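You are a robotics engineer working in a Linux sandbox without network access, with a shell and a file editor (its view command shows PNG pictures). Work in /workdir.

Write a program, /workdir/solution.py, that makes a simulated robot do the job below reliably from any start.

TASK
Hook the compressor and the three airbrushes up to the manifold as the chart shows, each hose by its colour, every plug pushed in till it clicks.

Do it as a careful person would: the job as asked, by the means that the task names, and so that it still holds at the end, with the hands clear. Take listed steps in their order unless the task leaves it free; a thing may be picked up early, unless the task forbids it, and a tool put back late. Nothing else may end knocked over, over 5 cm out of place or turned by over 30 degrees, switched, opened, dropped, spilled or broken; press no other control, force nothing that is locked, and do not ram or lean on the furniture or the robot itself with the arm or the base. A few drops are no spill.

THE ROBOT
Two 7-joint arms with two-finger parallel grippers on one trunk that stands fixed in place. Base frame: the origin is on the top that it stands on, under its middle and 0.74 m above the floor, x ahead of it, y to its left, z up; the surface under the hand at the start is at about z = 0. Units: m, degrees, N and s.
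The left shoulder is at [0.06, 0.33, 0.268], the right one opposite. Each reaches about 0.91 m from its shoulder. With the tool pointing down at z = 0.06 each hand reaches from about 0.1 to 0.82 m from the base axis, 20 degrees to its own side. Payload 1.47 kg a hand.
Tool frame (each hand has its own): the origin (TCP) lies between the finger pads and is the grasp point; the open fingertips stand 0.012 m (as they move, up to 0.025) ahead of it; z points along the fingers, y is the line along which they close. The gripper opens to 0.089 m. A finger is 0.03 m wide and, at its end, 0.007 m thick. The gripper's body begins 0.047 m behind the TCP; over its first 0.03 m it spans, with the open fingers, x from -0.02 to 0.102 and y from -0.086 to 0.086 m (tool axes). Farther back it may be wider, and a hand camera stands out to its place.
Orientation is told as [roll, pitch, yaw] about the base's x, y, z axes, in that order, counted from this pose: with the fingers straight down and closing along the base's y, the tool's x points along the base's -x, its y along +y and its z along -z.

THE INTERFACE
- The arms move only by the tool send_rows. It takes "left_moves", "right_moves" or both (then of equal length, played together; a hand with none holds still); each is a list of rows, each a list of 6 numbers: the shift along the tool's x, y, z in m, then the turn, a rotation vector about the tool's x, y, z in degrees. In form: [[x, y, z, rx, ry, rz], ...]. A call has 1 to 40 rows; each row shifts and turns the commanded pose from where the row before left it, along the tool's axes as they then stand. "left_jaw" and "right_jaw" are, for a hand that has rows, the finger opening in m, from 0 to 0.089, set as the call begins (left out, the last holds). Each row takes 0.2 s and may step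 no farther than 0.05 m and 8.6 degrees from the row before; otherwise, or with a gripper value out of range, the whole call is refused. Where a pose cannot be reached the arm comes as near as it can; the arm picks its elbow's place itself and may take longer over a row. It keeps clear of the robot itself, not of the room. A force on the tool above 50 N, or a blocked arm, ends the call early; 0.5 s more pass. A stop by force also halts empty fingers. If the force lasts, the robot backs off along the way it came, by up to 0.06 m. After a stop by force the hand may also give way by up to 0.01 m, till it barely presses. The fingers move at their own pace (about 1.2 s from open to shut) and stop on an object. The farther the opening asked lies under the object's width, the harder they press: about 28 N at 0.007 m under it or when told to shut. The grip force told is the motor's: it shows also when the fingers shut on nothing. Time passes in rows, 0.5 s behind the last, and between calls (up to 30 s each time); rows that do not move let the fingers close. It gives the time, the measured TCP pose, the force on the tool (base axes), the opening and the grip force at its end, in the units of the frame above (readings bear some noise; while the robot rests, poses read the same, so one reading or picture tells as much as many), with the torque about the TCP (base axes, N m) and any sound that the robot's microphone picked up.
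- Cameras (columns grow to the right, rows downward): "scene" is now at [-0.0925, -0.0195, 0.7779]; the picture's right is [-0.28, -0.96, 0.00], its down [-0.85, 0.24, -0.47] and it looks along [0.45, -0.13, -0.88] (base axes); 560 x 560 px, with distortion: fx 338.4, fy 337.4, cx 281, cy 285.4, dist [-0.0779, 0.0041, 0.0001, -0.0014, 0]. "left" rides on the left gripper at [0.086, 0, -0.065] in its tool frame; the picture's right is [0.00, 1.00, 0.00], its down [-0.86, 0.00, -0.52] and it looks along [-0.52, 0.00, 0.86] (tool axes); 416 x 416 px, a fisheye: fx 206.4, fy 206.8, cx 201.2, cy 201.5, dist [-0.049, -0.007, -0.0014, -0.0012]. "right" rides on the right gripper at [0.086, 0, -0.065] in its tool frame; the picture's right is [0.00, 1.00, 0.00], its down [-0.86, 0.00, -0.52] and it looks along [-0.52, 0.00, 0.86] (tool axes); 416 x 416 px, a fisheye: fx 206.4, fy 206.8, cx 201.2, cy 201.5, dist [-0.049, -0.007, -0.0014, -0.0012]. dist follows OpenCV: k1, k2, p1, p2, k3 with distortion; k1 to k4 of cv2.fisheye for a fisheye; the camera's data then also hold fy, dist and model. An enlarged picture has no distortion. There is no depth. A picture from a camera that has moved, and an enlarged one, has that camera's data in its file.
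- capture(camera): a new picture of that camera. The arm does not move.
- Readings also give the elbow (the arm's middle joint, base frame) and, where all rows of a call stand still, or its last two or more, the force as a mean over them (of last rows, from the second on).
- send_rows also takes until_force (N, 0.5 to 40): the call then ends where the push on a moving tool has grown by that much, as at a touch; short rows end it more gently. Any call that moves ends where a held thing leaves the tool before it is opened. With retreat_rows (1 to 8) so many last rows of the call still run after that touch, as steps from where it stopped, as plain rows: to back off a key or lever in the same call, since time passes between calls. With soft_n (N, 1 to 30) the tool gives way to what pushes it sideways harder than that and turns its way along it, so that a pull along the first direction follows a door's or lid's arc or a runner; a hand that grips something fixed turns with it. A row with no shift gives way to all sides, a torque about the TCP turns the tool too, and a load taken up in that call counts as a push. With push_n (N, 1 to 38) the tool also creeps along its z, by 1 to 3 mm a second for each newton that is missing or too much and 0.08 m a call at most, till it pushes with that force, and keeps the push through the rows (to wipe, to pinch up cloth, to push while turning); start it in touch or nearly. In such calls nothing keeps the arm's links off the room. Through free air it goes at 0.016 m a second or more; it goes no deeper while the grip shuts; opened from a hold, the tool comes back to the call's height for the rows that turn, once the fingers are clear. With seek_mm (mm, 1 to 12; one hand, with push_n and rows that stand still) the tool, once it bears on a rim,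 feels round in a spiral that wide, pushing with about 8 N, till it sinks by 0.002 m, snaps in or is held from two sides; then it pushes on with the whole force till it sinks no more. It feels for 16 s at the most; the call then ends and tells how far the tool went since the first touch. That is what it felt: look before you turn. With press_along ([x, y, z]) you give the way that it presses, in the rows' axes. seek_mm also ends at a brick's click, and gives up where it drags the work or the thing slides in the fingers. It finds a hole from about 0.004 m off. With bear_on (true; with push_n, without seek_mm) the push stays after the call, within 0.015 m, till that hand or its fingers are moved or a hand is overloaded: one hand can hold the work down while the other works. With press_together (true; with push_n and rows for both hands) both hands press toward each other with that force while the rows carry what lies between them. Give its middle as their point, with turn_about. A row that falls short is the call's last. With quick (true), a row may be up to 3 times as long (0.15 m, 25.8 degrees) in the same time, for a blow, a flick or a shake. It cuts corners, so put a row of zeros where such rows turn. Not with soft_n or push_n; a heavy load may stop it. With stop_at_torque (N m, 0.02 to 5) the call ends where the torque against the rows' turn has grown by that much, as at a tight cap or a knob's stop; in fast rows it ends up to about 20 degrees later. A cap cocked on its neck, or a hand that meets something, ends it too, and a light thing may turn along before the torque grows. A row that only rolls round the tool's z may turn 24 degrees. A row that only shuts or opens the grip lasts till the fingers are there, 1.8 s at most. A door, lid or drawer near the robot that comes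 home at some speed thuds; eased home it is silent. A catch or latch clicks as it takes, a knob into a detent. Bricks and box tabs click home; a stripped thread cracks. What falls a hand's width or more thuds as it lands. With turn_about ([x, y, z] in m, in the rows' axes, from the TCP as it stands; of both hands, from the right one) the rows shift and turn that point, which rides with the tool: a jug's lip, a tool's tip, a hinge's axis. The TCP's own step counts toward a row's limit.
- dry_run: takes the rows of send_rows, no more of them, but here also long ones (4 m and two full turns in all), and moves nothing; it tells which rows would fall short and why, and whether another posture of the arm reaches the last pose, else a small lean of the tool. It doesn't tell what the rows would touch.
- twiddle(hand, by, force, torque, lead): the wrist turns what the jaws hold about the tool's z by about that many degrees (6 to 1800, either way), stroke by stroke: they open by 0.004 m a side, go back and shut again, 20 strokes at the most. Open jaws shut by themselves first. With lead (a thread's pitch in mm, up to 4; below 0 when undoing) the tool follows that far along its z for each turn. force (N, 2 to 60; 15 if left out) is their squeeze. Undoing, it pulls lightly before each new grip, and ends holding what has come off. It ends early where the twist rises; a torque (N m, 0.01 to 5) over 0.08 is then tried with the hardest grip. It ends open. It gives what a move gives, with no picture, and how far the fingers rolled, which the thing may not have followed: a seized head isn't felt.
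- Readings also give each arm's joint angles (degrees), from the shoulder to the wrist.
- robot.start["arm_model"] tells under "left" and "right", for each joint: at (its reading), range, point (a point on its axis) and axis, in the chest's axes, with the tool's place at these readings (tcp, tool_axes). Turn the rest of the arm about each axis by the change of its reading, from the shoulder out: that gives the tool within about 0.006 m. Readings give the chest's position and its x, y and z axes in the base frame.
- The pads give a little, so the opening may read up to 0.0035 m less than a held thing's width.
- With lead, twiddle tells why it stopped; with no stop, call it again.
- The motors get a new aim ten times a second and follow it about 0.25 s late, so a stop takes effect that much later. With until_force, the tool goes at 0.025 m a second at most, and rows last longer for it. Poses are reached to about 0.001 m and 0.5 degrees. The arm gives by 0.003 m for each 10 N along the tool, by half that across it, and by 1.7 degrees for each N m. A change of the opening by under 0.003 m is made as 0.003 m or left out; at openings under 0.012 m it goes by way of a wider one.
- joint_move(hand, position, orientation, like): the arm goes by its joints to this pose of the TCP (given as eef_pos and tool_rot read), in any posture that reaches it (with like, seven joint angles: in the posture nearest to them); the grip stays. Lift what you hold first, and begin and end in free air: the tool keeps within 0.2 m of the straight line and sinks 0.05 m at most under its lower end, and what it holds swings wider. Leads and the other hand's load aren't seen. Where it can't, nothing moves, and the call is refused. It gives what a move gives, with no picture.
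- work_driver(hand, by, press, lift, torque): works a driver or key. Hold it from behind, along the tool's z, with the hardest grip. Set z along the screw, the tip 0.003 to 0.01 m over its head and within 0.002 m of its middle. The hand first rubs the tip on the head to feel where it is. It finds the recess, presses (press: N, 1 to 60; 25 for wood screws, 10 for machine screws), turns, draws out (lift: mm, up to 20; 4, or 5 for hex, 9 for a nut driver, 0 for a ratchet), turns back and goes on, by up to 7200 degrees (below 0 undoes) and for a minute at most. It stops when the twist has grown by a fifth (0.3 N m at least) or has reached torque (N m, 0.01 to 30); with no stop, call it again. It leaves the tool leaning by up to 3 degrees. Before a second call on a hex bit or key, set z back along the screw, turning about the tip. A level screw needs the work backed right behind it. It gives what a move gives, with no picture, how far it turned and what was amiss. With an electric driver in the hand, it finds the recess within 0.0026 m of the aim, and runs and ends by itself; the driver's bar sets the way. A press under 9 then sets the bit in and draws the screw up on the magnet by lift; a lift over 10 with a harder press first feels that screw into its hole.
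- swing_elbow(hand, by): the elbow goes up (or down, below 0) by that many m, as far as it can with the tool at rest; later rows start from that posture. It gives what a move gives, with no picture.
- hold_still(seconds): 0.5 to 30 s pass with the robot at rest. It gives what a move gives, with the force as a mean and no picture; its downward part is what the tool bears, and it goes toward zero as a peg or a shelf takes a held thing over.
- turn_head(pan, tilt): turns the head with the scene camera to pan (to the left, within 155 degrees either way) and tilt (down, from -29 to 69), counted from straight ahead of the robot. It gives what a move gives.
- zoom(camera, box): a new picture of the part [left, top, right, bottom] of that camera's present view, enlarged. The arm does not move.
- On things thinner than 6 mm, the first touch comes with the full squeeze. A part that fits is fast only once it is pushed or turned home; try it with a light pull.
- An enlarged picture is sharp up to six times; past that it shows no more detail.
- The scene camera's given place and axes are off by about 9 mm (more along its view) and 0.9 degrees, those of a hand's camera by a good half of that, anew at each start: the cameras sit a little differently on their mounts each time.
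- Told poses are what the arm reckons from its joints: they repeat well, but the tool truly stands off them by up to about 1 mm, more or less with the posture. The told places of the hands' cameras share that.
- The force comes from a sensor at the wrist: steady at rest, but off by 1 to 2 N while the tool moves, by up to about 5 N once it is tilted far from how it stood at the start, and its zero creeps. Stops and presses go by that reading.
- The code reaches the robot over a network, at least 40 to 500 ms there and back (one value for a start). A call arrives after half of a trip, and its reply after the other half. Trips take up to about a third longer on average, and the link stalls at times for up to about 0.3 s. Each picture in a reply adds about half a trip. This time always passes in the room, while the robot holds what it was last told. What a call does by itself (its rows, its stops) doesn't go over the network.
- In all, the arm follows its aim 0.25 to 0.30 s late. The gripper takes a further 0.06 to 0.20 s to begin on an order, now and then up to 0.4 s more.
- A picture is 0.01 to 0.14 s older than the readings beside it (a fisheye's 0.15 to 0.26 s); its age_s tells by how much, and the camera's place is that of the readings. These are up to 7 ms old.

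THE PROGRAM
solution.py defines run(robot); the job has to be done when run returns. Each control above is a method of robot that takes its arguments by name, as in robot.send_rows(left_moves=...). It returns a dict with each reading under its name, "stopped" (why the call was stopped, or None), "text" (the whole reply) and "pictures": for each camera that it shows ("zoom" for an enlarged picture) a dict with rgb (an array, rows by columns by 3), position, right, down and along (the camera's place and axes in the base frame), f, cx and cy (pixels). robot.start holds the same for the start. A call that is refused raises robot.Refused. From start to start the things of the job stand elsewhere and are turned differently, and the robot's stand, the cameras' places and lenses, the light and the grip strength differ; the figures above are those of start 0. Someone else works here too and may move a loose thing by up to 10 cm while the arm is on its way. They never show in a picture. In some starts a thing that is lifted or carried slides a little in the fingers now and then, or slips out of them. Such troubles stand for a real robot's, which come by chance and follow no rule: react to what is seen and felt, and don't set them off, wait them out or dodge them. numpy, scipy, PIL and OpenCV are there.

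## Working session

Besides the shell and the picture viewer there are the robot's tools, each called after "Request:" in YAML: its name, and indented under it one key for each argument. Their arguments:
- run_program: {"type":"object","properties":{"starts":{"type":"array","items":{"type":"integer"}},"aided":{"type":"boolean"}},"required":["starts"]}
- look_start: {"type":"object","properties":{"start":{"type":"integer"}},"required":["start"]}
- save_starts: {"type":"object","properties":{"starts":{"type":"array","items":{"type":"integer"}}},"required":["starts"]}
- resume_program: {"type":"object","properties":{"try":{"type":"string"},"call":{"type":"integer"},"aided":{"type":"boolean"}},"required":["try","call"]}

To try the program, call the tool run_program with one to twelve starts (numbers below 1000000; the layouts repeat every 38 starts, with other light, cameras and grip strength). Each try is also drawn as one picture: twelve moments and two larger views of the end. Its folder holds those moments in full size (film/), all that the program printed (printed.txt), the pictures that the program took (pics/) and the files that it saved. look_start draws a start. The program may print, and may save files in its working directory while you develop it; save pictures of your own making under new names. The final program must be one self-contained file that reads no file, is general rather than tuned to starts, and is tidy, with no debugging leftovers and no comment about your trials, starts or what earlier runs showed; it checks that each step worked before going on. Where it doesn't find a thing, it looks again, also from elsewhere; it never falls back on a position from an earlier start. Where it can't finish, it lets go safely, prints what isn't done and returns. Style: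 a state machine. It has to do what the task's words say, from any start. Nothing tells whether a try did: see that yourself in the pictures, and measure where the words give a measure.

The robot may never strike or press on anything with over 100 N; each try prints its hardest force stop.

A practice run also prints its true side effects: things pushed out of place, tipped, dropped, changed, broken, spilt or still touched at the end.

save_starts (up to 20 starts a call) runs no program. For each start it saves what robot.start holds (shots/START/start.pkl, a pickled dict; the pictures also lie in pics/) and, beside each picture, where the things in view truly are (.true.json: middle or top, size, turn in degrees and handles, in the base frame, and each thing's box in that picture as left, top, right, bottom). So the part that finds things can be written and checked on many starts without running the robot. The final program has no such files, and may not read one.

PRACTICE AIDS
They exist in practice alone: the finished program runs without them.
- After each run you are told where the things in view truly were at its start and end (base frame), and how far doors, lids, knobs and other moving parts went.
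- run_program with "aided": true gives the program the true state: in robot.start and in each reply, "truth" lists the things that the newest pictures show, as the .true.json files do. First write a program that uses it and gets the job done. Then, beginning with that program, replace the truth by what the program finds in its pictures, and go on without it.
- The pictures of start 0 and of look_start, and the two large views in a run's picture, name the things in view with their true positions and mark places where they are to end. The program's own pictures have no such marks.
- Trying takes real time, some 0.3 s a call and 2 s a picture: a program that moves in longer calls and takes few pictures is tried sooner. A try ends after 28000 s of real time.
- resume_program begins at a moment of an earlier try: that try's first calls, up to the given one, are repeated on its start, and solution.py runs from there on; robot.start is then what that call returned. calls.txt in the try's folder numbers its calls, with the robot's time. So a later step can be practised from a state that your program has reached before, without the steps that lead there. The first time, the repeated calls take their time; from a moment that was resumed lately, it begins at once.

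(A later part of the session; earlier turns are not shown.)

```bash
cd /workdir && cat src/d_plugs.py
```

```text
# ---------------------------------------------------------------- fingers, plugs and hoses

CAMERA_PLACE = np.array([0.0863, 0.0, -0.0646])
CAMERA_AXES = unit([[0.0, 1.0, 0.0], [-0.856, 0.0, -0.517], [-0.517, 0.0, 0.856]]).T
FINGER = np.array([[16.6, 2.0, 21.8], [17.3, 6.1, 20.9], [12.6, 7.6, 9.4], [6.0, 14.1, 15.9], [8.9, 13.1, -14.0],
                   [-11.2, 1.7, -13.1], [-13.6, -0.2, -11.8], [-15.2, 0.0, 24.9], [13.4, 0.0, 24.9]]) / 1000
FINGER_EDGES = np.array([(0, 1), (1, 2), (2, 3), (3, 4), (5, 6), (6, 7), (7, 8)])
FINGER_OPENING = 0.03

TIP, HEX_FRONT, SLEEVE_FRONT, SLEEVE_BACK, TAIL = 0.0238, 0.011, 0.0027, -0.018, -0.025
NIPPLE_RADIUS, SLEEVE_RADIUS, TAIL_RADIUS = 0.00345, 0.0079, 0.0044
TRUE_TIP, PLUG_HEIGHT = 0.025, 0.0075
PLUG_LIKENESS = 0.4
HOSE_HEIGHT, HOSE_STEP = 0.004, 0.008


def fit_fingers(view, opening):
    """The turn and shift that bring a hand camera, given in the tool's frame, to its true place; and the fit."""
    def outline(p):
        points, out = polygon_edges(FINGER + [0, (opening + p[6]) / 2, 0], FINGER_EDGES, view.axes[:, 2], 4)
        points, out = np.r_[points, points * [1, -1, 1]], np.r_[out, out * [1, -1, 1]]
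        return (points - view.place) @ turn(p[3:6]).T + view.place + p[:3], out, np.full(len(out), DARK)

    shifts = grid(span(0.014, 0.001), span(0.014, 0.001), span(0.014, 0.002)) @ view.axes.T
    p, share = fit_outline(view, outline, np.zeros(7), [0.005] * 3 + [0.004] * 3 + [0.0003], shifts, 0.0015)
    back = turn(-p[3:6])
    return back, view.place - back @ (view.place + p[:3]), share


def plug_axis(yaw, pitch):
    return np.array([math.cos(yaw) * math.cos(pitch), math.sin(yaw) * math.cos(pitch), math.sin(pitch)])


def plug_outline(view, colour, pose, held):
    """Edges of a plug at (x, y, z, yaw, pitch); the sleeve's flanks are left out where fingers hide them."""
    axis = plug_axis(*pose[3:5])
    sight = unit(pose[:3] - view.place)
    side = unit(np.cross(axis, sight))
    face = np.cross(axis, side)
    from_behind = np.sign(axis @ sight)
    slope = (SLEEVE_RADIUS - TAIL_RADIUS) / (SLEEVE_BACK - TAIL)
    sink = np.clip(slope * (axis @ sight) / (face @ sight), -0.9, 0.9)
    edges = []
    for out in (side, -side):
        ring = math.sqrt(1 - sink ** 2) * out + sink * face
        edges += [(s * axis + NIPPLE_RADIUS * out, out, BRASS) for s in (0.019, 0.0205, 0.022, 0.0235)]
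        edges += [(s * axis + (TAIL_RADIUS + slope * (s - TAIL)) * ring, unit(ring - slope * axis), colour)
                  for s in np.linspace(TAIL + 0.001, SLEEVE_BACK - 0.002, 4)]
        if not held:
            edges += [(s * axis + SLEEVE_RADIUS * out, out, colour) for s in np.linspace(-0.016, 0.002, 6)]
    for angle in span(0.45, 0.15):
        ring = math.cos(angle) * face + math.sin(angle) * side
        edges += [(TIP * axis + from_behind * NIPPLE_RADIUS * ring, axis, BRASS),
                  (SLEEVE_FRONT * axis + SLEEVE_RADIUS * ring, -axis, BRASS)]
    points, out, layers = zip(*edges)
    return pose[:3] + np.array(points), np.array(out), np.array(layers)


Plug = collections.namedtuple("Plug", "colour place yaw likeness view")
PLUG_PARTS = ([(0.014, 0), (0.018, 0), (0.0215, 0)],
              [(0.007, -0.004), (0.007, 0), (0.007, 0.004)],
              [(along, side) for along in (-0.001, -0.008, -0.015) for side in (-0.005, 0, 0.005)] + [(-0.024, 0)] * 2,
              [(0.0295, 0), (0.0295, 0), (0.02, -0.0072), (0.02, 0.0072), (-0.003, 0), (-0.003, 0)],
              [(along, side) for along in (-0.012, -0.028) for side in (-0.014, 0.014)])


def plug_likeness(view, places, yaws):
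    """For each place, heading and colour how much that looks like a plug lying there."""
    spots = np.array([np.array(sum(PLUG_PARTS, [])) @ level_axes(yaw)[:2] for yaw in yaws])
    seen = view.shows(places[:, None, None] + spots, [BLACK, PINK, BLUE, TEAL, BRASS])
    ends = np.cumsum([len(part) for part in PLUG_PARTS[:-1]])
    nipple, collar, sleeve, beside_brass, beside_sleeve = (part.mean(2) for part in np.split(seen, ends, 2))
    brass = (nipple + collar + 2 * np.minimum(nipple, collar)) / 4 * (1 - beside_brass)
    return brass[..., [BRASS]] * (sleeve * (1 - beside_sleeve))[..., :BRASS]


def in_sight(view, points, boxes):
    """Which of these points on the bench no box hides from the camera."""
    sight = view.place - points
    lines = points[:, None] + np.arange(0.0, 0.2, 0.005)[:, None] * (sight / sight[:, 2:])[:, None]
    return (distances_to(boxes, lines).min(1) > 0) & view.covers(points)


def find_plugs(view, boxes):
    """The plugs that lie on the bench outside of the boxes and their shadows."""
    rows, columns = np.nonzero(cv2.blur(view.paint[..., BRASS], (3, 3)) > 0.5)
    if not len(rows):
        return []
    brass = view.at_height(np.c_[columns, rows].astype(float), PLUG_HEIGHT)
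    brass = np.unique(np.round(brass[view.scale(brass) > 500] / 0.0025), axis=0) * 0.0025
    brass = brass[in_sight(view, brass, boxes)]
    if not len(brass):
        return []
    yaws = np.arange(-180, 180, 10)
    middles = brass[:, None] - 0.007 * heading(yaws)
    likeness = np.concatenate([plug_likeness(view, middles[:, i], [yaw]) for i, yaw in enumerate(yaws)], 1)
    plugs = []
    while likeness.max() > 0.8 * PLUG_LIKENESS and len(plugs) < 12:
        i, j, colour = np.unravel_index(likeness.argmax(), likeness.shape)
        places, near = middles[i, j] + grid(span(0.003, 0.0005), span(0.003, 0.0005), [0.0]), yaws[j] + span(9, 1.5)
        finer = plug_likeness(view, places, near)[..., colour]
        weights = np.maximum(finer - 0.9 * finer.max(), 0)
        place, yaw = np.average(places, 0, weights.sum(1)), np.average(near, 0, weights.sum(0))
        plugs.append(Plug(int(colour), place, float(yaw), float(finer.max()), view))
        likeness[np.linalg.norm(brass - place - 0.012 * heading(yaw), axis=1) < 0.0135] = 0
        likeness[np.linalg.norm(middles - place, axis=2) < 0.012] = 0
    return [plug for plug in plugs if plug.likeness > PLUG_LIKENESS]


def clutter(view, pose, inner, outer):
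    """How much of the room that the fingers need on either side of a thing is taken up by hoses or plugs."""
    sides = np.array([grid(span(0.017, 0.001), side * np.arange(inner, outer, 0.001)) for side in (-1, 1)])
    spots = pose.at_height(HOSE_HEIGHT).place + sides @ level_axes(pose.yaw)[:2]
    return float(view.shows(spots, [BLACK, PINK, BLUE, TEAL, BRASS]).max(2).mean(1).max())


class TopView(View):
    """What several pictures show on the bench, as seen from straight above."""

    PIXEL, CORNER = 0.002, np.array([-0.1, -0.9])

    def __init__(self, views):
        rows, columns = np.mgrid[:750, :400]
        points = np.dstack([np.dstack([columns, rows]) * self.PIXEL + self.CORNER, np.full(rows.shape, HOSE_HEIGHT)])
        self.paint = np.max([view.shows(points, slice(LIGHT)) for view in views], 0)

    def project(self, points):
        return (np.asarray(points)[..., :2] - self.CORNER) / self.PIXEL

    def free_room(self, points, without):
        """How far these points lie from the nearest hose but the one of the given colour."""
        taken = ndimage.uniform_filter(np.delete(self.paint[..., :BRASS], without, 2).max(2), 3) > 0.4
        return sample(np.float32(ndimage.distance_transform_edt(~taken)), self.project(points)) * self.PIXEL


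def hose_likeness(view, colour, points, yaws):
    """How much a line of this colour and of a hose's width runs through each point at its heading."""
    middle, left, right = (view.shows(points + by * heading(yaws + 90), colour) for by in (0, 0.0075, -0.0075))
    return middle * (1 - 0.85 * np.maximum(left, right))


def trace_hose(view, colour, start, yaw):
    """Follows a hose from a point on; gives points along it, a step apart, and its heading at each."""
    bends = span(16, 4)
    paths, scores = np.array([[np.r_[start[:2], HOSE_HEIGHT, yaw]]]), np.zeros(1)
    best, top = paths[0], 0.0
    for _ in range(round(0.75 / HOSE_STEP)):
        yaws = paths[:, -1, 3:] + bends
        ways = HOSE_STEP * heading(yaws)
        seen = sum(hose_likeness(view, colour, paths[:, -1:, :3] + share * ways, yaws) for share in (0.5, 1.0)) / 2
        totals = (scores[:, None] + seen - 0.25 - 0.001 * bends ** 2).ravel()
        ends = np.dstack([paths[:, -1:, :3] + ways, yaws]).reshape(-1, 4)
        order = np.argsort(-totals)
        kept = order[np.sort(np.unique(np.round(ends[order] / [0.002, 0.002, 1, 8]), axis=0, return_index=True)[1])[:80]]
        paths, scores = np.concatenate([paths[kept // len(bends)], ends[kept, None]], 1), totals[kept]
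        if scores[0] > top:
            best, top = paths[0], scores[0]
        elif scores[0] < top - 2.0:
            break
    return best[:, :3], best[:, 3]


def find_hose(view, colour, near, yaw, reach):
    """The point and heading of the hose that passes within reach of a point, and how like one it looks."""
    across, yaws = grid(span(reach, 0.0005), yaw + span(40, 2)).T
    points = near * [1, 1, 0] + HOSE_HEIGHT * UP + across[:, None] * heading(yaw + 90)
    ways = heading(yaws)
    likeness = np.mean([hose_likeness(view, colour, points + by * ways, yaws) for by in span(0.018, 0.003)], 0)
    close = (np.abs(across - across[likeness.argmax()]) < 0.004) * np.maximum(likeness - 0.9 * likeness.max(), 1e-9)
    return np.average(points, 0, close), float(np.average(yaws, 0, close)), float(likeness.max())
```

```bash
cd /workdir && cat src/e_robot.py src/f_bench.py
```

```text
# ---------------------------------------------------------------- the robot

ARM_STIFFNESS = 1550.0
PARKS = {"left": Pose(np.array([0.29, 0.35, 0.31]), 80.0), "right": Pose(np.array([0.33, -0.52, 0.29]), -90.0)}


class Setback(Exception):
    """A step didn't work out."""


class Rig:
    """The robot with its newest readings, what it has heard and the boxes that it keeps clear of."""

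    def __init__(self, robot):
        self.robot = robot
        self.readings = dict(robot.start)
        self.heard = []
        self.boxes = [Box((0, 0), 0, (-1, 2), (0.53, 2), (0, 2))]
        self.scene = View(robot.start["pictures"]["scene"])
        self.correction = (np.eye(3), np.zeros(3))
        self.arms = {hand: Arm(self, hand) for hand in HANDS}

    def call(self, control, **arguments):
        try:
            reply = getattr(self.robot, control)(**arguments)
        except self.robot.Refused as refusal:
            raise Setback(f"{control} was refused: {refusal}") from None
        self.readings.update(reply)
        sounds = " ".join(line for line in reply["text"].splitlines() if line.startswith("heard"))
        self.heard += [sound for sound in ("snap", "pop") if sound in sounds]
        return reply

    def zoom(self, camera, view, point, reach):
        """An enlarged picture of what lies within reach of a point."""
        size = len(view.rgb)
        half = int(np.clip(reach * view.scale(point), size / 12, size / 2))
        column, row = np.clip(view.project(point), half, size - half).astype(int).tolist()
        box = [column - half, row - half, column + half, row + half]
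        return View(self.call("zoom", camera=camera, box=box)["pictures"]["zoom"])

    def face(self, pan, tilt):
        """Turns the head; the scene camera's correction turns with it."""
        self.call("turn_head", pan=pan, tilt=tilt)
        before, self.scene = self.scene, View(self.call("capture", camera="scene")["pictures"]["scene"])
        carry = self.scene.axes @ before.axes.T
        rotation, shift = self.correction
        offset = carry @ (rotation @ before.place + shift - before.place)
        rotation = carry @ rotation @ carry.T
        self.correction = rotation, self.scene.place + offset - rotation @ self.scene.place

    def look(self, point, reach):
        return self.zoom("scene", self.scene.moved(*self.correction), np.array(point), reach).moved(*self.correction)

    def overview(self):
        return View(self.call("capture", camera="scene")["pictures"]["scene"]).moved(*self.correction)


class Arm:
    """One arm with its gripper and camera."""

    def __init__(self, rig, hand):
        self.rig, self.hand = rig, hand
        self.chain = Chain(rig.readings["arm_model"][hand], np.array(rig.readings["chest position"]))
        self.camera = View(rig.readings["pictures"][hand])
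        self.camera.place, self.camera.axes = CAMERA_PLACE, CAMERA_AXES
        self.shut = False
        self.correction = (np.eye(3), np.zeros(3))

    def reading(self, name):
        return np.array(self.rig.readings[f"{self.hand}_{name}"], float)

    @property
    def other(self):
        return next(arm for arm in self.rig.arms.values() if arm is not self)

    @property
    def joints(self):
        return self.reading("joint angles")

    @property
    def opening(self):
        return float(self.reading("width"))

    @property
    def holds(self):
        return self.shut and self.opening > 0.002

    @property
    def pose(self):
        place, axes = self.reading("eef_pos"), tool_axes(*self.reading("tool_rot"))
        lean = np.cross(-UP, axes[:, 2])
        lean *= math.acos(np.clip(-axes[2, 2], -1, 1)) / max(np.linalg.norm(lean), 1e-9)
        about = self.chain.side * (self.joints[6] + 180 - self.joints[0] - self.joints[2])
        return Pose(place, wrap(yaw_of(turn(-lean) @ -axes[:, 0]), about), np.degrees(lean))

    def natural_yaw(self, yaw):
        """The same heading, counted so that this arm's last joint can get there."""
        return wrap(yaw, self.chain.side * 135)

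    # Planning

    def balls(self):
        pose = self.pose
        return np.r_[self.chain.balls(self.joints), gripper_balls(pose.place, pose.axes, self.opening)]

    def room(self, balls, others):
        return min(least_gap(self.rig.boxes, balls), gap_between(balls, others))

    def posture(self, pose, near=None, others=None):
        """The easiest joint angles that reach a pose and the room that they leave, or None."""
        others = self.other.balls() if others is None else others
        hand_room = self.room(gripper_balls(pose.place, pose.axes, FINGER_OPENING), others)
        choices = []
        for swing, joints in self.chain.postures(pose.place, pose.yaw, pose.axes) if hand_room > 0 else []:
            slack, room = self.chain.slack(joints), self.room(self.chain.balls(joints), others)
            if slack > 4 and room > 0:
                cost = swing + 4 * max(0, 20 - slack) + 1500 * max(0, 0.05 - room)
                cost += 0 if near is None else 0.5 * np.abs(joints - near)[:6].max()
                choices.append((cost, joints, min(room, hand_room)))
        return min(choices, key=lambda choice: choice[0])[1:] if choices else None

    def reaches(self, grasp):
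        """Whether the hand can come down to a pose from above."""
        return all(self.posture(grasp.shifted(rise * UP)) for rise in (0.0, 0.09))

    def plan(self, poses):
        """Short hops along the straight lines through these poses, each with its posture; or None."""
        start, joints, hops = self.pose, self.joints, []
        for goal in poses:
            count = max(np.linalg.norm(goal.place - start.place) / 0.17, abs(goal.yaw - start.yaw) / 50,
                        np.linalg.norm(goal.lean - start.lean) / 25)
            for share in np.linspace(0, 1, math.ceil(count) + 1)[1:] if count > 0.02 else []:
                pose = start.toward(goal, share)
                found = self.posture(pose, joints)
                if found is None or not self.passes(joints, found[0]):
                    return None
                joints = found[0]
                hops.append((pose, joints))
            start = goal
        return hops

    def passes(self, start, end):
        """Whether the arm keeps clear between two postures, or at least gets no closer than it was."""
        others = self.other.balls()
        rooms = [self.room(np.r_[self.chain.balls(joints), gripper_balls(*self.chain.frames(joints)[2:], FINGER_OPENING)],
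                           others) for joints in np.linspace(start, end, 6)[:-1]]
        return min(rooms) >= min(rooms[0] - 0.002, 0)

    # Moving

    def travel(self, goal):
        """Goes to a pose through free air: straight if it can, else by way of the open middle of the bench."""
        start = self.pose
        top = max(start.place[2], goal.place[2])
        routes = [[goal], [start.at_height(top), goal.at_height(top), goal]]
        for ahead, rise in itertools.product((0.3, 0.25, 0.36), (0.0, 0.08)):
            bends = [Pose(np.array([ahead, end.place[1], top + rise]), end.yaw) for end in (start, goal)]
            routes += [[bends[0].toward(bends[1], 0.5), goal], bends + [goal]]
        hops = next((hops for hops in map(self.plan, routes) if hops is not None), None)
        if hops is None:
            raise Setback(f"the {self.hand} arm finds no way")
        for pose, joints in hops:
            self.act("joint_move", hand=self.hand, position=pose.place.tolist(),
                     orientation=tool_angles(pose.axes).tolist(), like=joints.tolist())

    def act(self, control, **arguments):
        stopped = self.rig.call(control, **arguments)["stopped"]
        if stopped:
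            raise Setback(f"the {self.hand} arm was stopped: {stopped}")

    def rows_to(self, goal, step):
        start = self.pose
        twist = Rotation.from_matrix(start.axes.T @ goal.axes).as_rotvec()
        count = math.ceil(max(np.linalg.norm(goal.place - start.place) / step, np.linalg.norm(twist) / 0.1, 1))
        return [np.r_[(start.axes @ turn(twist * i / count)).T @ (goal.place - start.place), np.degrees(twist)] / count
                for i in range(count)]

    def moves(self, rows):
        return {f"{self.hand}_moves": np.array(rows, float).tolist()}

    def glide(self, goal, step=0.02):
        """Goes straight to a pose near by."""
        self.act("send_rows", **self.moves(self.rows_to(goal, step)))

    def feel(self, goal, force):
        """Goes slowly toward a pose; tells whether it got there without a touch."""
        return not self.rig.call("send_rows", until_force=force, **self.moves(self.rows_to(goal, 0.005)))["stopped"]

    def nudge(self, shift):
        """Shifts the commanded pose, whatever holds the tool back, and gives the force on it at rest."""
        count = math.ceil(np.linalg.norm(shift) / 0.004) or 1
        self.act("send_rows", **self.moves([np.r_[self.pose.axes.T @ shift / count, 0, 0, 0]] * count + [np.zeros(6)]))
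        return self.reading("force")

    def jaw(self, opening):
        self.shut = opening == 0
        self.act("send_rows", **self.moves([np.zeros(6)]), **{f"{self.hand}_jaw": opening})

    def withdraw(self):
        """Lets go and draws the hand up and a little back."""
        if self.holds:
            self.jaw(FINGER_OPENING)
        pose = self.pose
        self.glide(pose.shifted(-0.03 * pose.axes[:, 2] - [0.004, 0, 0]))
        self.glide(self.pose.shifted([-0.01, 0, max(0.02, 0.13 - self.pose.place[2])]))
        if self.shut or abs(self.opening - FINGER_OPENING) > 0.003:
            self.jaw(FINGER_OPENING)

    def park(self):
        if np.linalg.norm(self.pose.place - PARKS[self.hand].place) > 0.01:
            self.travel(PARKS[self.hand])

    # Looking

    def look(self, point, reach):
        """An enlarged picture around a point. The view also holds the tool's place and axes at that time."""
        pose = self.pose
        view = self.rig.zoom(self.hand, self.camera.moved(*self.correction).moved(pose.axes, pose.place), point, reach)
        turned = Rotation.from_matrix(view.axes @ CAMERA_AXES.T).as_matrix()
        place = view.place - turned @ CAMERA_PLACE
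        view = view.moved(turned.T, -turned.T @ place).moved(*self.correction).moved(turned, place)
        view.tool = place, turned
        return view

    def viewpoint(self, point, distance, yaw, pitch):
        """The pose from which the camera sees a point just past the fingertips."""
        pose = Pose(np.zeros(3), yaw, pitch * heading(yaw + 90))
        return pose.shifted(point - pose.axes @ (CAMERA_PLACE + distance * unit([-0.45, 0, 0.89])))

    def calibrate(self):
        """Finds how the camera truly sits from where it sees the fingers; tells whether they were seen well."""
        self.correction = (np.eye(3), np.zeros(3))
        pose = self.pose
        view = self.look(pose.place + 0.008 * pose.axes[:, 2], 0.032)
        place, axes = view.tool
        *self.correction, share = fit_fingers(view.moved(axes.T, -axes.T @ place), self.opening)
        return share > 0.7


# ---------------------------------------------------------------- the bench

EMPTY, STARTED, SEATED = range(3)


class Socket:
    """A socket, the colour of the hose that belongs in it and the hand that serves it best."""

    def __init__(self, name, mouth, yaw, colour, hand):
        self.name, self.mouth, self.yaw, self.colour, self.hand = name, mouth, yaw, colour, hand
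        self.state = EMPTY
        self.failures = 0
        self.plug_awkward = False

    @property
    def way(self):
        return heading(self.yaw)

    def box(self):
        front, across = 0.0 if self.state == EMPTY else -0.035, np.array([-0.011, 0.011])
        return Box(self.mouth, self.yaw, (front, 0.03), across, self.mouth[2] + across)

    def shows_plug(self, view):
        sleeve = self.mouth + grid(np.linspace(-0.029, -0.017, 5), span(0.004, 0.002), [0.0]) @ level_axes(self.yaw)
        return view.shows(sleeve, self.colour).mean() > 0.5


class Bench:
    """The sockets in the order in which they get their plugs, and what stands around them."""

    def __init__(self, ports, brushes, port_colours, handle_colours, chart_edge):
        self.yaw = yaw_of(ports[0] - brushes[-1]) - 90
        self.manifold, self.holder, self.chart_edge = ports.mean(0), brushes.mean(0), chart_edge
        self.outlet = None
        self.fixed = [Socket("manifold IN", ports[0], self.yaw, BLACK, "right")]
        self.fixed += [Socket(f"port {i}", ports[i], self.yaw, port_colours[i - 1], "left") for i in (3, 2, 1)]
        self.fixed += [Socket(f"{NAMES[colour]} airbrush", mouth, self.yaw, colour, "right")
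                       for mouth, colour in zip(brushes, handle_colours)]

    @property
    def sockets(self):
        return [self.outlet] * (self.outlet is not None) + self.fixed

    def mate(self, socket):
        return next(other for other in self.sockets if other.colour == socket.colour and other is not socket)

    def holds(self, points):
        """Which points lie over the bench's top."""
        across = (points - self.holder) @ heading(self.yaw + 90)
        return (across > -0.42) & (across < 0.86)

    def boxes(self, without=()):
        left = (self.chart_edge - self.manifold) @ heading(self.yaw + 90)
        boxes = [Box(self.manifold, self.yaw, (0.025, 0.07), (-0.125, 0.125), (0, 0.11)),
                 Box(self.manifold, self.yaw, (0.025, 0.07), (-0.155, 0.155), (0, 0.01)),
                 Box(self.manifold, self.yaw, (0.105, 0.3), (left - 0.42, left), (0, 0.2)),
                 Box(self.manifold, self.yaw, (0.145, 0.3), (left - 0.42, left), (0, 0.38)),
                 Box(self.holder, self.yaw, (0.022, 0.086), (-0.12, 0.12), (0, 0.195)),
                 Box(self.holder, self.yaw, (0.022, 0.065), (-0.145, 0.145), (0, 0.015)),
                 Box(self.holder, self.yaw, (0.34, 2), (-2, 2), (0, 2)),
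                 Box(self.holder, self.yaw, (-2, 2), (0.94, 2), (0, 2))]
        if self.outlet:
            boxes.append(Box(self.outlet.mouth, self.outlet.yaw, (0.125, 0.18), (-0.03, 0.03), (0, 0.125)))
            if "compressor" not in without:
                boxes.append(Box(self.outlet.mouth, self.outlet.yaw, (0.022, 0.19), (-0.06, 0.06), (0, 0.105)))
        return boxes + [socket.box() for socket in self.sockets if socket not in without]
```

```bash
cd /workdir && cat src/g_job.py; cat dev/debug.py dev/data.py dev/util.py
```

```text
# ---------------------------------------------------------------- the job

GRASP_HEIGHT, GRASP_BEHIND, LOOK_HEIGHT, CARRY_HEIGHT = 0.026, 0.011, 0.115, 0.15
PLUG_WIDTHS, HOSE_WIDTHS, HOSE_OPENING = (0.0135, 0.0163), (0.002, 0.008), 0.022
CLUTTER_LIMIT = 0.09
STANDOFF, STARTED_DEPTH, SEAT_DEPTH = 0.03, 0.0105, 0.014
ENTRY_FORCE, FREE_STANDING_FORCE, LATCH_FORCE, BRACE_FORCE = 16.0, 18.0, 44.0, 24.0
HEAD_POSES = ((-8, 58), (-18, 54), (4, 62))
SETBACK_LIMIT = 8


class Job:
    """The state machine: each state is a method that returns the next one."""

    def __init__(self, robot):
        self.rig = Rig(robot)
        self.left, self.right = self.rig.arms.values()
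        self.bench = self.views = self.plugs = None
        self.arm = self.socket = self.plug = None
        self.grasp = self.lay = self.grip = self.rest = None
        self.setbacks = 0

    def run(self):
        state = self.calibrate
        while state:
            try:
                state = state()
            except Setback as setback:
                print(f"{state.__name__}: {setback}")
                self.setbacks += 1
                if self.socket:
                    self.socket.failures += 1
                state = self.recover if self.setbacks < SETBACK_LIMIT else self.give_up

    # Getting to know the bench

    def calibrate(self):
        for arm in self.left, self.right:
            arm.jaw(FINGER_OPENING)
            for ahead, across, yaw in ((0.3, 0.25, 80), (0.27, 0.35, 50), (0.25, 0.15, 100)):
                side = arm.chain.side
                arm.travel(Pose(np.array([ahead, side * across, 0.23]), side * yaw))
                if arm.calibrate():
                    break
            else:
                raise Setback(f"the {arm.hand} camera doesn't see its fingers")
            arm.park()
        return self.survey

    def survey(self):
        rig = self.rig
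        rig.face(*HEAD_POSES[self.setbacks % len(HEAD_POSES)])
        ahead = (0.45, 0.35, 0.55)[self.setbacks % 3]
        tiles = [rig.look((ahead, across, 0.07), 0.16) for across in (0.14, -0.05, -0.24, -0.43)]
        seen, true = [], []
        for arm, *row in ((self.left, 4, PORT_HEIGHT, PORT_PITCH), (self.right, 3, BRUSH_HEIGHT, BRUSH_PITCH)):
            seen.append(find_row(tiles, *row))
            if seen[-1] is None:
                raise Setback(f"no row of {row[0]} sockets in sight")
            true.append(self.measure_row(arm, seen[-1].mean(0), row))
        rotation, shift = camera_correction(tiles[0].place, np.concatenate(seen), np.concatenate(true))
        rig.correction = rotation @ rig.correction[0], rotation @ rig.correction[1] + shift
        ports, brushes = true
        yaw = yaw_of(ports[0] - brushes[-1]) - 90
        handles = brush_colours(rig.look(brushes[1] + 0.04 * UP, 0.15), brushes, yaw)
        middle = (ports[-1] + brushes[0]) / 2
        chart = read_chart(rig.look(middle + 0.17 * heading(yaw) + 0.13 * UP, 0.33), middle, yaw)
        if handles is None or chart is None:
            raise Setback("the airbrushes' colours or the chart can't be made out")
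        self.bench = Bench(ports, brushes, chart[0], handles, chart[1])
        rig.boxes = self.bench.boxes()
        return self.inspect

    def measure_row(self, arm, middle, row):
        for yaw, pitch in ((15, -20), (30, -30), (5, -12)):
            arm.travel(arm.viewpoint(middle, 0.23, arm.chain.side * yaw, pitch))
            mouths = find_row([arm.look(middle, 0.14)], *row)
            if mouths is not None:
                arm.park()
                return mouths
        raise Setback(f"the {arm.hand} camera doesn't find the row of {row[0]} sockets")

    def locate_compressor(self):
        for body in teal_bodies(self.rig.overview())[:3]:
            found = find_compressor(self.rig.look(body - [0.05, 0, 0], 0.14))
            if found:
                self.bench.outlet = self.bench.outlet or Socket("compressor", *found, BLACK, "left")
                self.bench.outlet.mouth, self.bench.outlet.yaw = found
                self.rig.boxes = self.bench.boxes()
                return
        raise Setback("the compressor isn't in sight")

    def inspect(self):
        """With both hands out of the way: what sits in the sockets, and where do the loose plugs lie?"""
        self.socket = None
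        self.left.park()
        self.right.park()
        self.locate_compressor()
        self.views = [self.rig.look((0.3, across, 0), 0.22) for across in (0.2, -0.15, -0.5)]
        popped, self.rig.heard = "pop" in self.rig.heard, []
        for socket in self.bench.sockets:
            if socket.state != EMPTY and not any(socket.shows_plug(view) for view in self.views):
                if find_hole(self.rig.look(socket.mouth, 0.1), socket.mouth, socket.yaw, 0.004)[1] > HOLE_LIKENESS:
                    print(f"{socket.name}: the plug has come out")
                    socket.state, popped = EMPTY, False
        for socket in self.bench.sockets:
            socket.state = min(socket.state, STARTED) if popped else socket.state
        self.rig.boxes = self.bench.boxes()
        if all(socket.state == SEATED for socket in self.bench.sockets):
            print("All plugs have clicked in.")
            return None
        self.plugs = self.loose_plugs(self.views)
        if len(self.plugs) < sum(socket.state == EMPTY for socket in self.bench.sockets):
            beside_bases = [arm.look(np.array([0.22, arm.chain.side * 0.48, 0]), 0.17) for arm in (self.left, self.right)]
            self.plugs = self.loose_plugs(self.views + beside_bases)
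        return self.choose

    def loose_plugs(self, views):
        plugs = []
        found = [plug for view in views for plug in find_plugs(view, self.rig.boxes) if self.bench.holds(plug.place)]
        for plug in sorted(found, key=lambda plug: -plug.likeness):
            if all(np.linalg.norm(plug.place - other.place) > 0.03 for other in plugs if other.colour == plug.colour):
                plugs.append(plug)
        return plugs

    # Choosing what to do next

    def choose(self):
        waiting = sorted((socket for socket in self.bench.sockets if socket.state != SEATED),
                         key=lambda socket: (socket.failures // 3, -socket.state))
        for socket in waiting:
            self.socket, self.plug = socket, self.plug_for(socket)
            if socket.state == STARTED:
                return self.regrip
            self.arm = self.rig.arms[socket.hand]
            if self.plug and not socket.plug_awkward:
                self.grasp = self.grasp_of(self.plug)
                mess = clutter(self.plug.view, self.grasp, 0.0115, 0.025)
                print("  %s: plug %s yaw %.0f clutter %.2f %s" % (socket.name, self.plug.place[:2].round(3), self.grasp.yaw, mess, self.arm.reaches(self.grasp)))
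                if mess < CLUTTER_LIMIT and self.arm.reaches(self.grasp):
                    return self.pick
        for self.socket in waiting:
            if self.plan_fetch():
                return self.fetch
        raise Setback("no plug or hose can be taken")

    def plug_for(self, socket):
        """The loose plug that belongs in a socket: of two, the one on its side."""
        mate = self.bench.mate(socket)
        own = [plug for plug in self.plugs if plug.colour == socket.colour][:1 + (mate.state == EMPTY)]
        side = heading(self.bench.yaw + (90 if socket.hand == "left" else -90))
        if len(own) == 2:
            return max(own, key=lambda plug: plug.place @ side)
        return next((plug for plug in own if mate.state != EMPTY or heading(plug.yaw) @ side > 0), None)

    def grasp_of(self, plug):
        return Pose(plug.place - GRASP_BEHIND * heading(plug.yaw), self.arm.natural_yaw(plug.yaw)).at_height(GRASP_HEIGHT)

    def hose_from_end(self, top):
        """Points along the hose from the end that belongs in the socket, and the heading toward that end."""
        colour, mate = self.socket.colour, self.bench.mate(self.socket)
        plug = self.plug_for(self.socket)
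        if plug:
            points, yaws = trace_hose(top, colour, plug.place + TAIL * heading(plug.yaw), plug.yaw + 180)
            return points, yaws + 180
        plug = self.plug_for(mate)
        if mate.state != EMPTY:
            start = self.views[0].at_height(self.views[0].project(mate.mouth - 0.04 * mate.way), HOSE_HEIGHT)
            yaw = mate.yaw + 180
        elif plug:
            start, yaw = plug.place + TAIL * heading(plug.yaw), plug.yaw + 180
        else:
            start, yaw, _ = find_hose(top, colour, self.bench.manifold - 0.2 * heading(self.bench.yaw),
                                      90 if self.socket.hand == "left" else -90, 0.18)
        points, yaws = trace_hose(top, colour, start, yaw)
        return points[::-1], yaws[::-1]

    def plan_fetch(self):
        """Finds where to take the hose near its plug, and where to lay it so that the plug lies free."""
        plug = self.plug_for(self.socket)
        top = TopView(self.views + ([plug.view] if plug else []))
        points, yaws = self.hose_from_end(top)
        natural = self.rig.arms[self.socket.hand]
        for i in range(4 + self.socket.failures % 3 * 2, len(points) - 3):
            yaw = yaws[i - 2:i + 3].mean()
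            for self.arm in natural, natural.other:
                self.grasp = Pose(points[i], self.arm.natural_yaw(yaw)).at_height(GRASP_HEIGHT)
                if clutter(top, self.grasp, 0.0075, 0.021) < CLUTTER_LIMIT and self.arm.reaches(self.grasp):
                    self.lay = self.free_place(top, i * HOSE_STEP - TAIL)
                    if self.lay:
                        print("  fetch", self.socket.name, self.arm.hand, "at", self.grasp.place[:2].round(3), round(self.grasp.yaw), "length %.3f" % (i * HOSE_STEP - TAIL), "to", self.lay[1].place[:2].round(3), round(self.lay[1].yaw), "seen" if plug else "unseen")
                        return True
        return False

    def free_place(self, top, length):
        """The poses between which to trail the held hose so that its plug, so far ahead, comes to lie free."""
        grasp, mate, taker = self.grasp, self.bench.mate(self.socket), self.rig.arms[self.socket.hand]
        options = grid(span(0.24, 0.02), span(0.24, 0.02), [0.0], span(45, 15))
        places, yaws = grasp.place + options[:, :3], grasp.yaw + options[:, 3]
        plugs, starts = (places + share * length * heading(yaws) for share in (1.0, 0.5))
        shift = np.linalg.norm(plugs - grasp.place - length * heading(grasp.yaw), axis=1)
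        fit = (shift > 0.04) & (distances_to(self.rig.boxes, plugs + 0.03 * UP) > 0.075) & self.bench.holds(plugs)
        for arm, spots in itertools.product((self.left, self.right), (places, plugs)):
            fit &= np.linalg.norm((spots - arm.chain.shoulder)[:, :2], axis=1) > (0.25 if spots is places else 0.27)
        fit &= plugs[:, 0] > 0.18
        if mate.state != EMPTY:
            leash = max(np.linalg.norm(grasp.place - mate.mouth) + 0.01, 0.36 - length)
            fit &= np.linalg.norm(np.array([places, starts]) - mate.mouth, axis=2).max(0) < leash
        room = np.min([top.free_room(plugs + by * heading(yaws), self.socket.colour) for by in (-0.03, 0, 0.02)], 0)
        cost = (0.5 * shift + np.linalg.norm(options[:, :3], axis=1) + 0.0007 * np.abs(options[:, 3])
                + 0.2 * np.linalg.norm(plugs - self.socket.mouth, axis=1) - 10 * np.minimum(room, 0.04))
        for i in [i for i in np.argsort(cost) if fit[i]][:25]:
            lay = Pose(starts[i], yaws[i]).at_height(0.08), Pose(places[i], yaws[i])
            if self.arm.reaches(lay[1]) and self.arm.posture(lay[0]) and taker.reaches(Pose(plugs[i], taker.natural_yaw(yaws[i]))):
                return lay
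        return None

    # Taking hold

    def close_on(self, grasp, widths):
        """Goes down around something that lies on the bench and shuts the fingers on it."""
        arm = self.arm
        self.grasp = grasp
        arm.glide(grasp.at_height(0.065))
        if not arm.feel(grasp, 8) and arm.pose.place[2] > GRASP_HEIGHT + 0.0025:
            raise Setback("the fingers came down on something %.4f" % arm.pose.place[2])
        arm.jaw(0)
        if not widths[0] < arm.opening < widths[1]:
            arm.jaw(FINGER_OPENING)
            raise Setback(f"the fingers didn't close on what they should {arm.opening}")

    def fetch(self):
        """Moves the hose's end to where its plug can be taken."""
        arm, colour = self.arm, self.socket.colour
        arm.jaw(HOSE_OPENING)
        arm.travel(self.grasp.at_height(LOOK_HEIGHT))
        view = arm.look(self.grasp.at_height(0).place, 0.06)
        place, yaw, likeness = find_hose(view, colour, self.grasp.place, self.grasp.yaw, 0.02)
        if likeness < 0.5:
            raise Setback(f"the {NAMES[colour]} hose isn't where it lay")
        grasp = Pose(place, yaw).at_height(GRASP_HEIGHT)
        self.close_on(grasp, HOSE_WIDTHS)
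        arm.glide(grasp.shifted(0.03 * unit(self.lay[0].at_height(GRASP_HEIGHT).place - grasp.place) + 0.03 * UP))
        arm.travel(arm.pose.at_height(0.1))
        arm.travel(self.lay[0].at_height(0.1))
        print("  hose width", arm.opening)
        self.grasp = self.lay[1]
        self.socket.plug_awkward = False
        self.socket.failures += 1
        arm.glide(self.lay[0])
        arm.glide(self.lay[1].at_height(0.045), 0.01)
        arm.feel(self.lay[1].at_height(GRASP_HEIGHT + 0.004), 8)
        arm.jaw(FINGER_OPENING)
        arm.glide(arm.pose.at_height(LOOK_HEIGHT))
        return self.inspect

    def pick(self):
        arm, colour = self.arm, self.socket.colour
        arm.travel(self.grasp.at_height(LOOK_HEIGHT))
        view = arm.look(self.plug.place, 0.07)
        near = [plug for plug in find_plugs(view, self.rig.boxes)
                if plug.colour == colour and np.linalg.norm(plug.place - self.plug.place) < 0.03]
        self.socket.plug_awkward = self.socket.failures > 0
        if not near:
            raise Setback(f"the {NAMES[colour]} plug isn't where it lay")
        self.plug = max(near, key=lambda plug: plug.likeness)
        grasp = self.grasp_of(self.plug)
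        grasp = grasp._replace(yaw=wrap(grasp.yaw, self.grasp.yaw))
        self.socket.plug_awkward = True
        mess = clutter(view, grasp, 0.0105, 0.024)
        if mess > CLUTTER_LIMIT:
            raise Setback("there is no room for the fingers %.2f" % mess)
        self.close_on(grasp, PLUG_WIDTHS)
        print("  picked", self.socket.name, arm.opening, "clutter %.2f" % mess)
        self.socket.plug_awkward = False
        self.grip = grasp.axes.T @ (self.plug.place - grasp.at_height(arm.pose.place[2]).place)
        return self.carry

    # Plugging in

    def pose_for(self, depth, offset=0.0):
        """The tool's pose that puts the held plug's tip so deep into the socket."""
        pose = Pose(self.socket.mouth + offset + (depth - TRUE_TIP) * self.socket.way, self.socket.yaw)
        return pose.shifted(-pose.axes @ self.grip)

    def depth(self):
        return (self.arm.pose.place - self.pose_for(0).place) @ self.socket.way

    def check_hold(self):
        if self.arm.opening < PLUG_WIDTHS[0] - 0.002:
            raise Setback("the plug isn't between the fingers")

    def carry(self):
        arm, front = self.arm, self.pose_for(-STANDOFF)
        arm.glide(arm.pose.at_height(0.07))
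        self.check_hold()
        arm.travel(arm.pose.at_height(CARRY_HEIGHT))
        arm.travel(self.pose_for(-1.5 * STANDOFF).at_height(CARRY_HEIGHT))
        self.check_hold()
        if not arm.feel(front, 12):
            raise Setback("something is in the way before the socket")
        return self.aim

    def aim(self):
        """Measures where the plug sits in the fingers and where the hole is, in one picture."""
        arm, socket = self.arm, self.socket
        self.rest = arm.nudge(np.zeros(3))
        self.check_hold()
        view = arm.look(socket.mouth - 0.04 * socket.way, 0.045)
        place, axes = view.tool
        guess = np.r_[place + axes @ self.grip, math.radians(socket.yaw), 0]
        shifts = grid(span(0.012, 0.001), span(0.002, 0.001), [0.0]) @ level_axes(socket.yaw)
        outline = functools.partial(plug_outline, view, socket.colour, held=True)
        fitted, share = fit_outline(view, outline, guess, [0.005, 0.005, 0.0002, 0.05, 0.03], shifts, 0.0012)
        free, share2 = fit_outline(view, outline, fitted, [0.01, 0.01, 0.01, 0.1, 0.1], np.zeros((1, 3)), 0.0012)
        mouth, likeness = find_hole(view, socket.mouth, socket.yaw, 0.008)
        DEBUG_AIM(self, view, guess, fitted, share, free, share2, mouth, likeness)
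        if likeness < HOLE_LIKENESS:
            raise Setback("the socket isn't where it was")
        socket.mouth = mouth
        self.grip = axes.T @ (fitted[:3] + TRUE_TIP * (plug_axis(*fitted[3:]) - socket.way) - place)
        arm.nudge(self.pose_for(-0.012).place - place)
        return self.insert

    def press(self, limit):
        """Pushes the plug along the socket, easing sideways loads, till it snaps or the force is reached."""
        way = self.socket.way
        force = self.arm.reading("force") - self.rest
        log = []
        for _ in range(14):
            missing = limit + force @ way
            if "snap" in self.rig.heard or missing < 1.5 or self.depth() > SEAT_DEPTH + 0.008:
                break
            across = force - (force @ way) * way
            ease = 0.6 * across if self.depth() > 0.003 else 0
            force = self.arm.nudge((min(missing, 10) * way + ease) / ARM_STIFFNESS) - self.rest
            log.append("%.1f/%.0f" % (self.depth() * 1000, -force @ way))
        print("    push", *log, self.rig.heard)
        return "snap" in self.rig.heard

    def relax(self):
        for _ in range(4):
            force = self.arm.reading("force") - self.rest
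            if np.linalg.norm(force) > 4:
                self.arm.nudge(0.75 * force / ARM_STIFFNESS)

    def insert(self):
        arm, socket = self.arm, self.socket
        ring = [0.0035 * (math.cos(a) * UP + math.sin(a) * heading(socket.yaw + 90)) for a in np.arange(6) * math.pi / 3]
        for offset in [0.0] + ring:
            arm.nudge(self.pose_for(-0.004, offset).place - arm.pose.place)
            arm.nudge(self.pose_for(0.002, offset).place - arm.pose.place)
            if self.press(ENTRY_FORCE) or self.depth() > 0.006:
                break
            self.relax()
            arm.nudge(-0.004 * socket.way)
        else:
            arm.glide(self.pose_for(-STANDOFF))
            raise Setback("the plug doesn't find the hole")
        clicked = self.press(FREE_STANDING_FORCE if socket is self.bench.outlet else LATCH_FORCE)
        socket.state = SEATED if clicked else STARTED
        return self.release

    def regrip(self):
        """Takes a plug that sits in its socket without having clicked; at the compressor, with the right hand."""
        socket = self.socket
        loose = socket is self.bench.outlet
        self.arm = arm = self.right if loose else self.rig.arms[socket.hand]
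        self.rig.boxes = self.bench.boxes(without=[socket])
        middle = socket.mouth + (STARTED_DEPTH - TRUE_TIP) * socket.way
        choices = []
        for roll, pitch in itertools.product((15, 8, 0) if loose else (0,), (0, -10, -20)):
            pose = Pose(middle - GRASP_BEHIND * socket.way, socket.yaw, np.array([roll, pitch, 0]) @ level_axes(socket.yaw))
            pose = pose.shifted(-0.016 * pose.axes[:, 2])
            found = arm.posture(pose)
            if found and arm.chain.slack(found[0]) > 8 and arm.posture(pose.shifted(0.08 * UP)):
                choices.append((min(found[1], 0.015) + 0.0002 * roll + 0.00005 * pitch, pose))
        if not choices:
            raise Setback(f"the {arm.hand} hand can't reach the plug")
        pose = max(choices, key=lambda choice: choice[0])[1]
        print("  regrip", pose.lean.round(0), arm.posture(pose)[1])
        arm.travel(pose.shifted(0.08 * UP))
        if not (arm.feel(pose.shifted(-0.025 * pose.axes[:, 2]), 8) and arm.feel(pose, 8)):
            raise Setback("something is in the way at the socket")
        self.rest = arm.nudge(np.zeros(3))
        arm.jaw(0)
        self.check_hold()
        self.relax()
        self.grip = tool_axes(yaw=socket.yaw).T @ (middle - pose.place)
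        return self.brace if loose else self.press_home

    def brace(self):
        """The left hand holds the compressor down, clear of its knob, so that the push doesn't shove it away."""
        socket, arm = self.socket, self.left
        self.rig.boxes = self.bench.boxes(without=[socket, "compressor"])
        choices = []
        for along, toward, spin in itertools.product((0.06, 0.085), (-90, -120), (135, 180, 225)):
            top = Pose(socket.mouth + np.array([along, 0.035, 0.055]) @ level_axes(socket.yaw), toward + spin,
                       30 * heading(toward - 90))
            top = top.shifted(-tip_reach(0) * top.axes[:, 2])
            found = arm.posture(top)
            if found and arm.chain.slack(found[0]) > 8 and arm.posture(top.shifted(0.04 * UP)):
                choices.append((found[1], top))
        if not choices:
            raise Setback("the left hand can't reach the compressor's top")
        room, top = max(choices, key=lambda choice: choice[0])
        print("  hold", top.yaw, top.lean.round(), room)
        arm.jaw(0)
        arm.travel(top.shifted(0.04 * UP))
        if arm.feel(top.shifted(-0.015 * UP), 5):
            raise Setback("the left hand doesn't meet the compressor's top")
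        arm.act("send_rows", push_n=BRACE_FORCE, bear_on=True, press_along=(top.axes.T @ -UP).tolist(),
                **arm.moves([np.zeros(6)] * 6))
        return self.press_home

    def press_home(self):
        """A plug that takes the whole force without a click and without slipping was home already."""
        clicked = self.press(LATCH_FORCE)
        full = (self.rest - self.arm.reading("force")) @ self.socket.way > LATCH_FORCE - 3
        if clicked or full and self.depth() < SEAT_DEPTH + 0.001:
            self.socket.state = SEATED
        else:
            self.socket.failures += 1
        return self.release

    def release(self):
        self.relax()
        self.rig.boxes = self.bench.boxes()
        if self.arm.other.shut:
            self.arm.other.withdraw()
            self.arm.other.park()
        self.arm.withdraw()
        if self.socket.state == SEATED:
            print(f"{self.socket.name}: the {NAMES[self.socket.colour]} plug is in")
        return self.inspect

    # Trouble

    def recover(self):
        """Lays down what is held and takes the hands up."""
        arm, self.arm = self.arm, None
        if arm and arm.holds and self.socket.state == EMPTY:
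            if arm.pose.place[2] > 0.05:
                arm.travel(self.grasp.at_height(0.08))
            arm.feel(self.grasp.shifted(0.003 * UP), 8)
        for arm in self.left, self.right:
            if arm.shut or arm.pose.place[2] < LOOK_HEIGHT - 0.01:
                arm.withdraw()
        if self.bench:
            self.rig.boxes = self.bench.boxes()
        return self.inspect if self.bench else self.calibrate

    def give_up(self):
        for step in self.recover, self.recover, self.left.park, self.right.park:
            with contextlib.suppress(Setback):
                step()
        sockets = [socket.name for socket in self.bench.sockets if socket.state != SEATED] if self.bench else ["any socket"]
        print("Not done: no plug has clicked into", ", ".join(sockets))


def run(robot):
    Job(robot).run()


_call = Rig.call
def _logged(self, control, **a):
    r = _call(self, control, **a)
    if r.get('truth') is not None: self.truth = r['truth']
    if (r.get('stopped') and 'as much as was asked' not in r['stopped']) or ('heard' in r['text'] and 'heard: snap' not in r['text']):
        print('   [%s %.0f] %s %s' % (control, r['clock'], r.get('stopped') or '', [l for l in r['text'].splitlines() if 'heard' in l]))
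    return r
Rig.call = _logged

def DEBUG_AIM(job, view, guess, fitted, share, free, share2, mouth, likeness):
    A = level_axes(job.socket.yaw); r = lambda v: ' '.join('%.1f' % x for x in v)
    T = [t for t in getattr(job.rig, 'truth', []) if t['name'] == NAMES[job.socket.colour] + ' hose plug']
    tt = ''
    if T:
        t = min(T, key=lambda t: np.linalg.norm(t['centre'] - guess[:3]))
        tt = 'TRUE %s y%.0f t%.0f' % (r(A @ (t['centre'] - guess[:3]) * 1000), wrap(2 * (t['yaw'] + 90 - job.socket.yaw)) / 2, t['tilt'])
    print('    fit %s | %s s%.2f free %s | %s s%.2f hole %s l%.2f at %s %s' % (r(A @ (fitted - guess)[:3] * 1000), r(np.degrees(fitted - guess)[3:]), share, r(A @ (free - guess)[:3] * 1000), r(np.degrees(free - guess)[3:]), share2, r((A @ (mouth - job.socket.mouth) * 1000)[:2]), likeness, r(mouth[:2] * 1000), tt))
    import pickle
    DEBUG_AIM.n = getattr(DEBUG_AIM, 'n', 0) + 1
    v = copy.copy(view); v.__dict__.pop('paint', None)
    pickle.dump(dict(view=v.__dict__, guess=guess, truth=T, socket=dict(job.socket.__dict__), hand=job.arm.hand), open('aim%02d.pkl' % DEBUG_AIM.n, 'wb'))
import pickle, glob, sys, os
sys.path.insert(0,'/workdir/src'); sys.path.insert(0,'/workdir/dev')
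def load(k):
    for r in ('012','011','010'):
        f='/workdir/runs/%s_start%d/P.pkl'%(r,k)
        if os.path.exists(f): return pickle.load(open(f,'rb'))
def start(k): return pickle.load(open('/workdir/shots/%d/start.pkl'%k,'rb'))
def truth_of(P,name):
    for v in P.values():
        if isinstance(v,dict) and v.get('truth'):
            for t in v['truth']:
                if t['name']==name: return t
def program(g):
    for f in sorted(glob.glob('/workdir/src/[a-z]_*.py')): exec(compile(open(f).read(),f,'exec'),g)
import cv2, numpy as np
def sheet(ims, path, cols=4, size=None, labels=None, bgr=False):
    out=[]
    for i,im in enumerate(ims):
        im=np.ascontiguousarray(im if bgr else im[:,:,::-1])
        if size: im=cv2.resize(im,size if isinstance(size,tuple) else (size,size),interpolation=cv2.INTER_AREA if im.shape[1]>(size[0] if isinstance(size,tuple) else size) else cv2.INTER_CUBIC)
        if labels: cv2.putText(im,str(labels[i]),(4,16),0,0.5,(0,0,0),3); cv2.putText(im,str(labels[i]),(4,16),0,0.5,(0,255,255),1)
        out.append(im)
    while len(out)%cols: out.append(np.zeros_like(out[0]))
    cv2.imwrite(path,np.vstack([np.hstack(out[i:i+cols]) for i in range(0,len(out),cols)]))
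```

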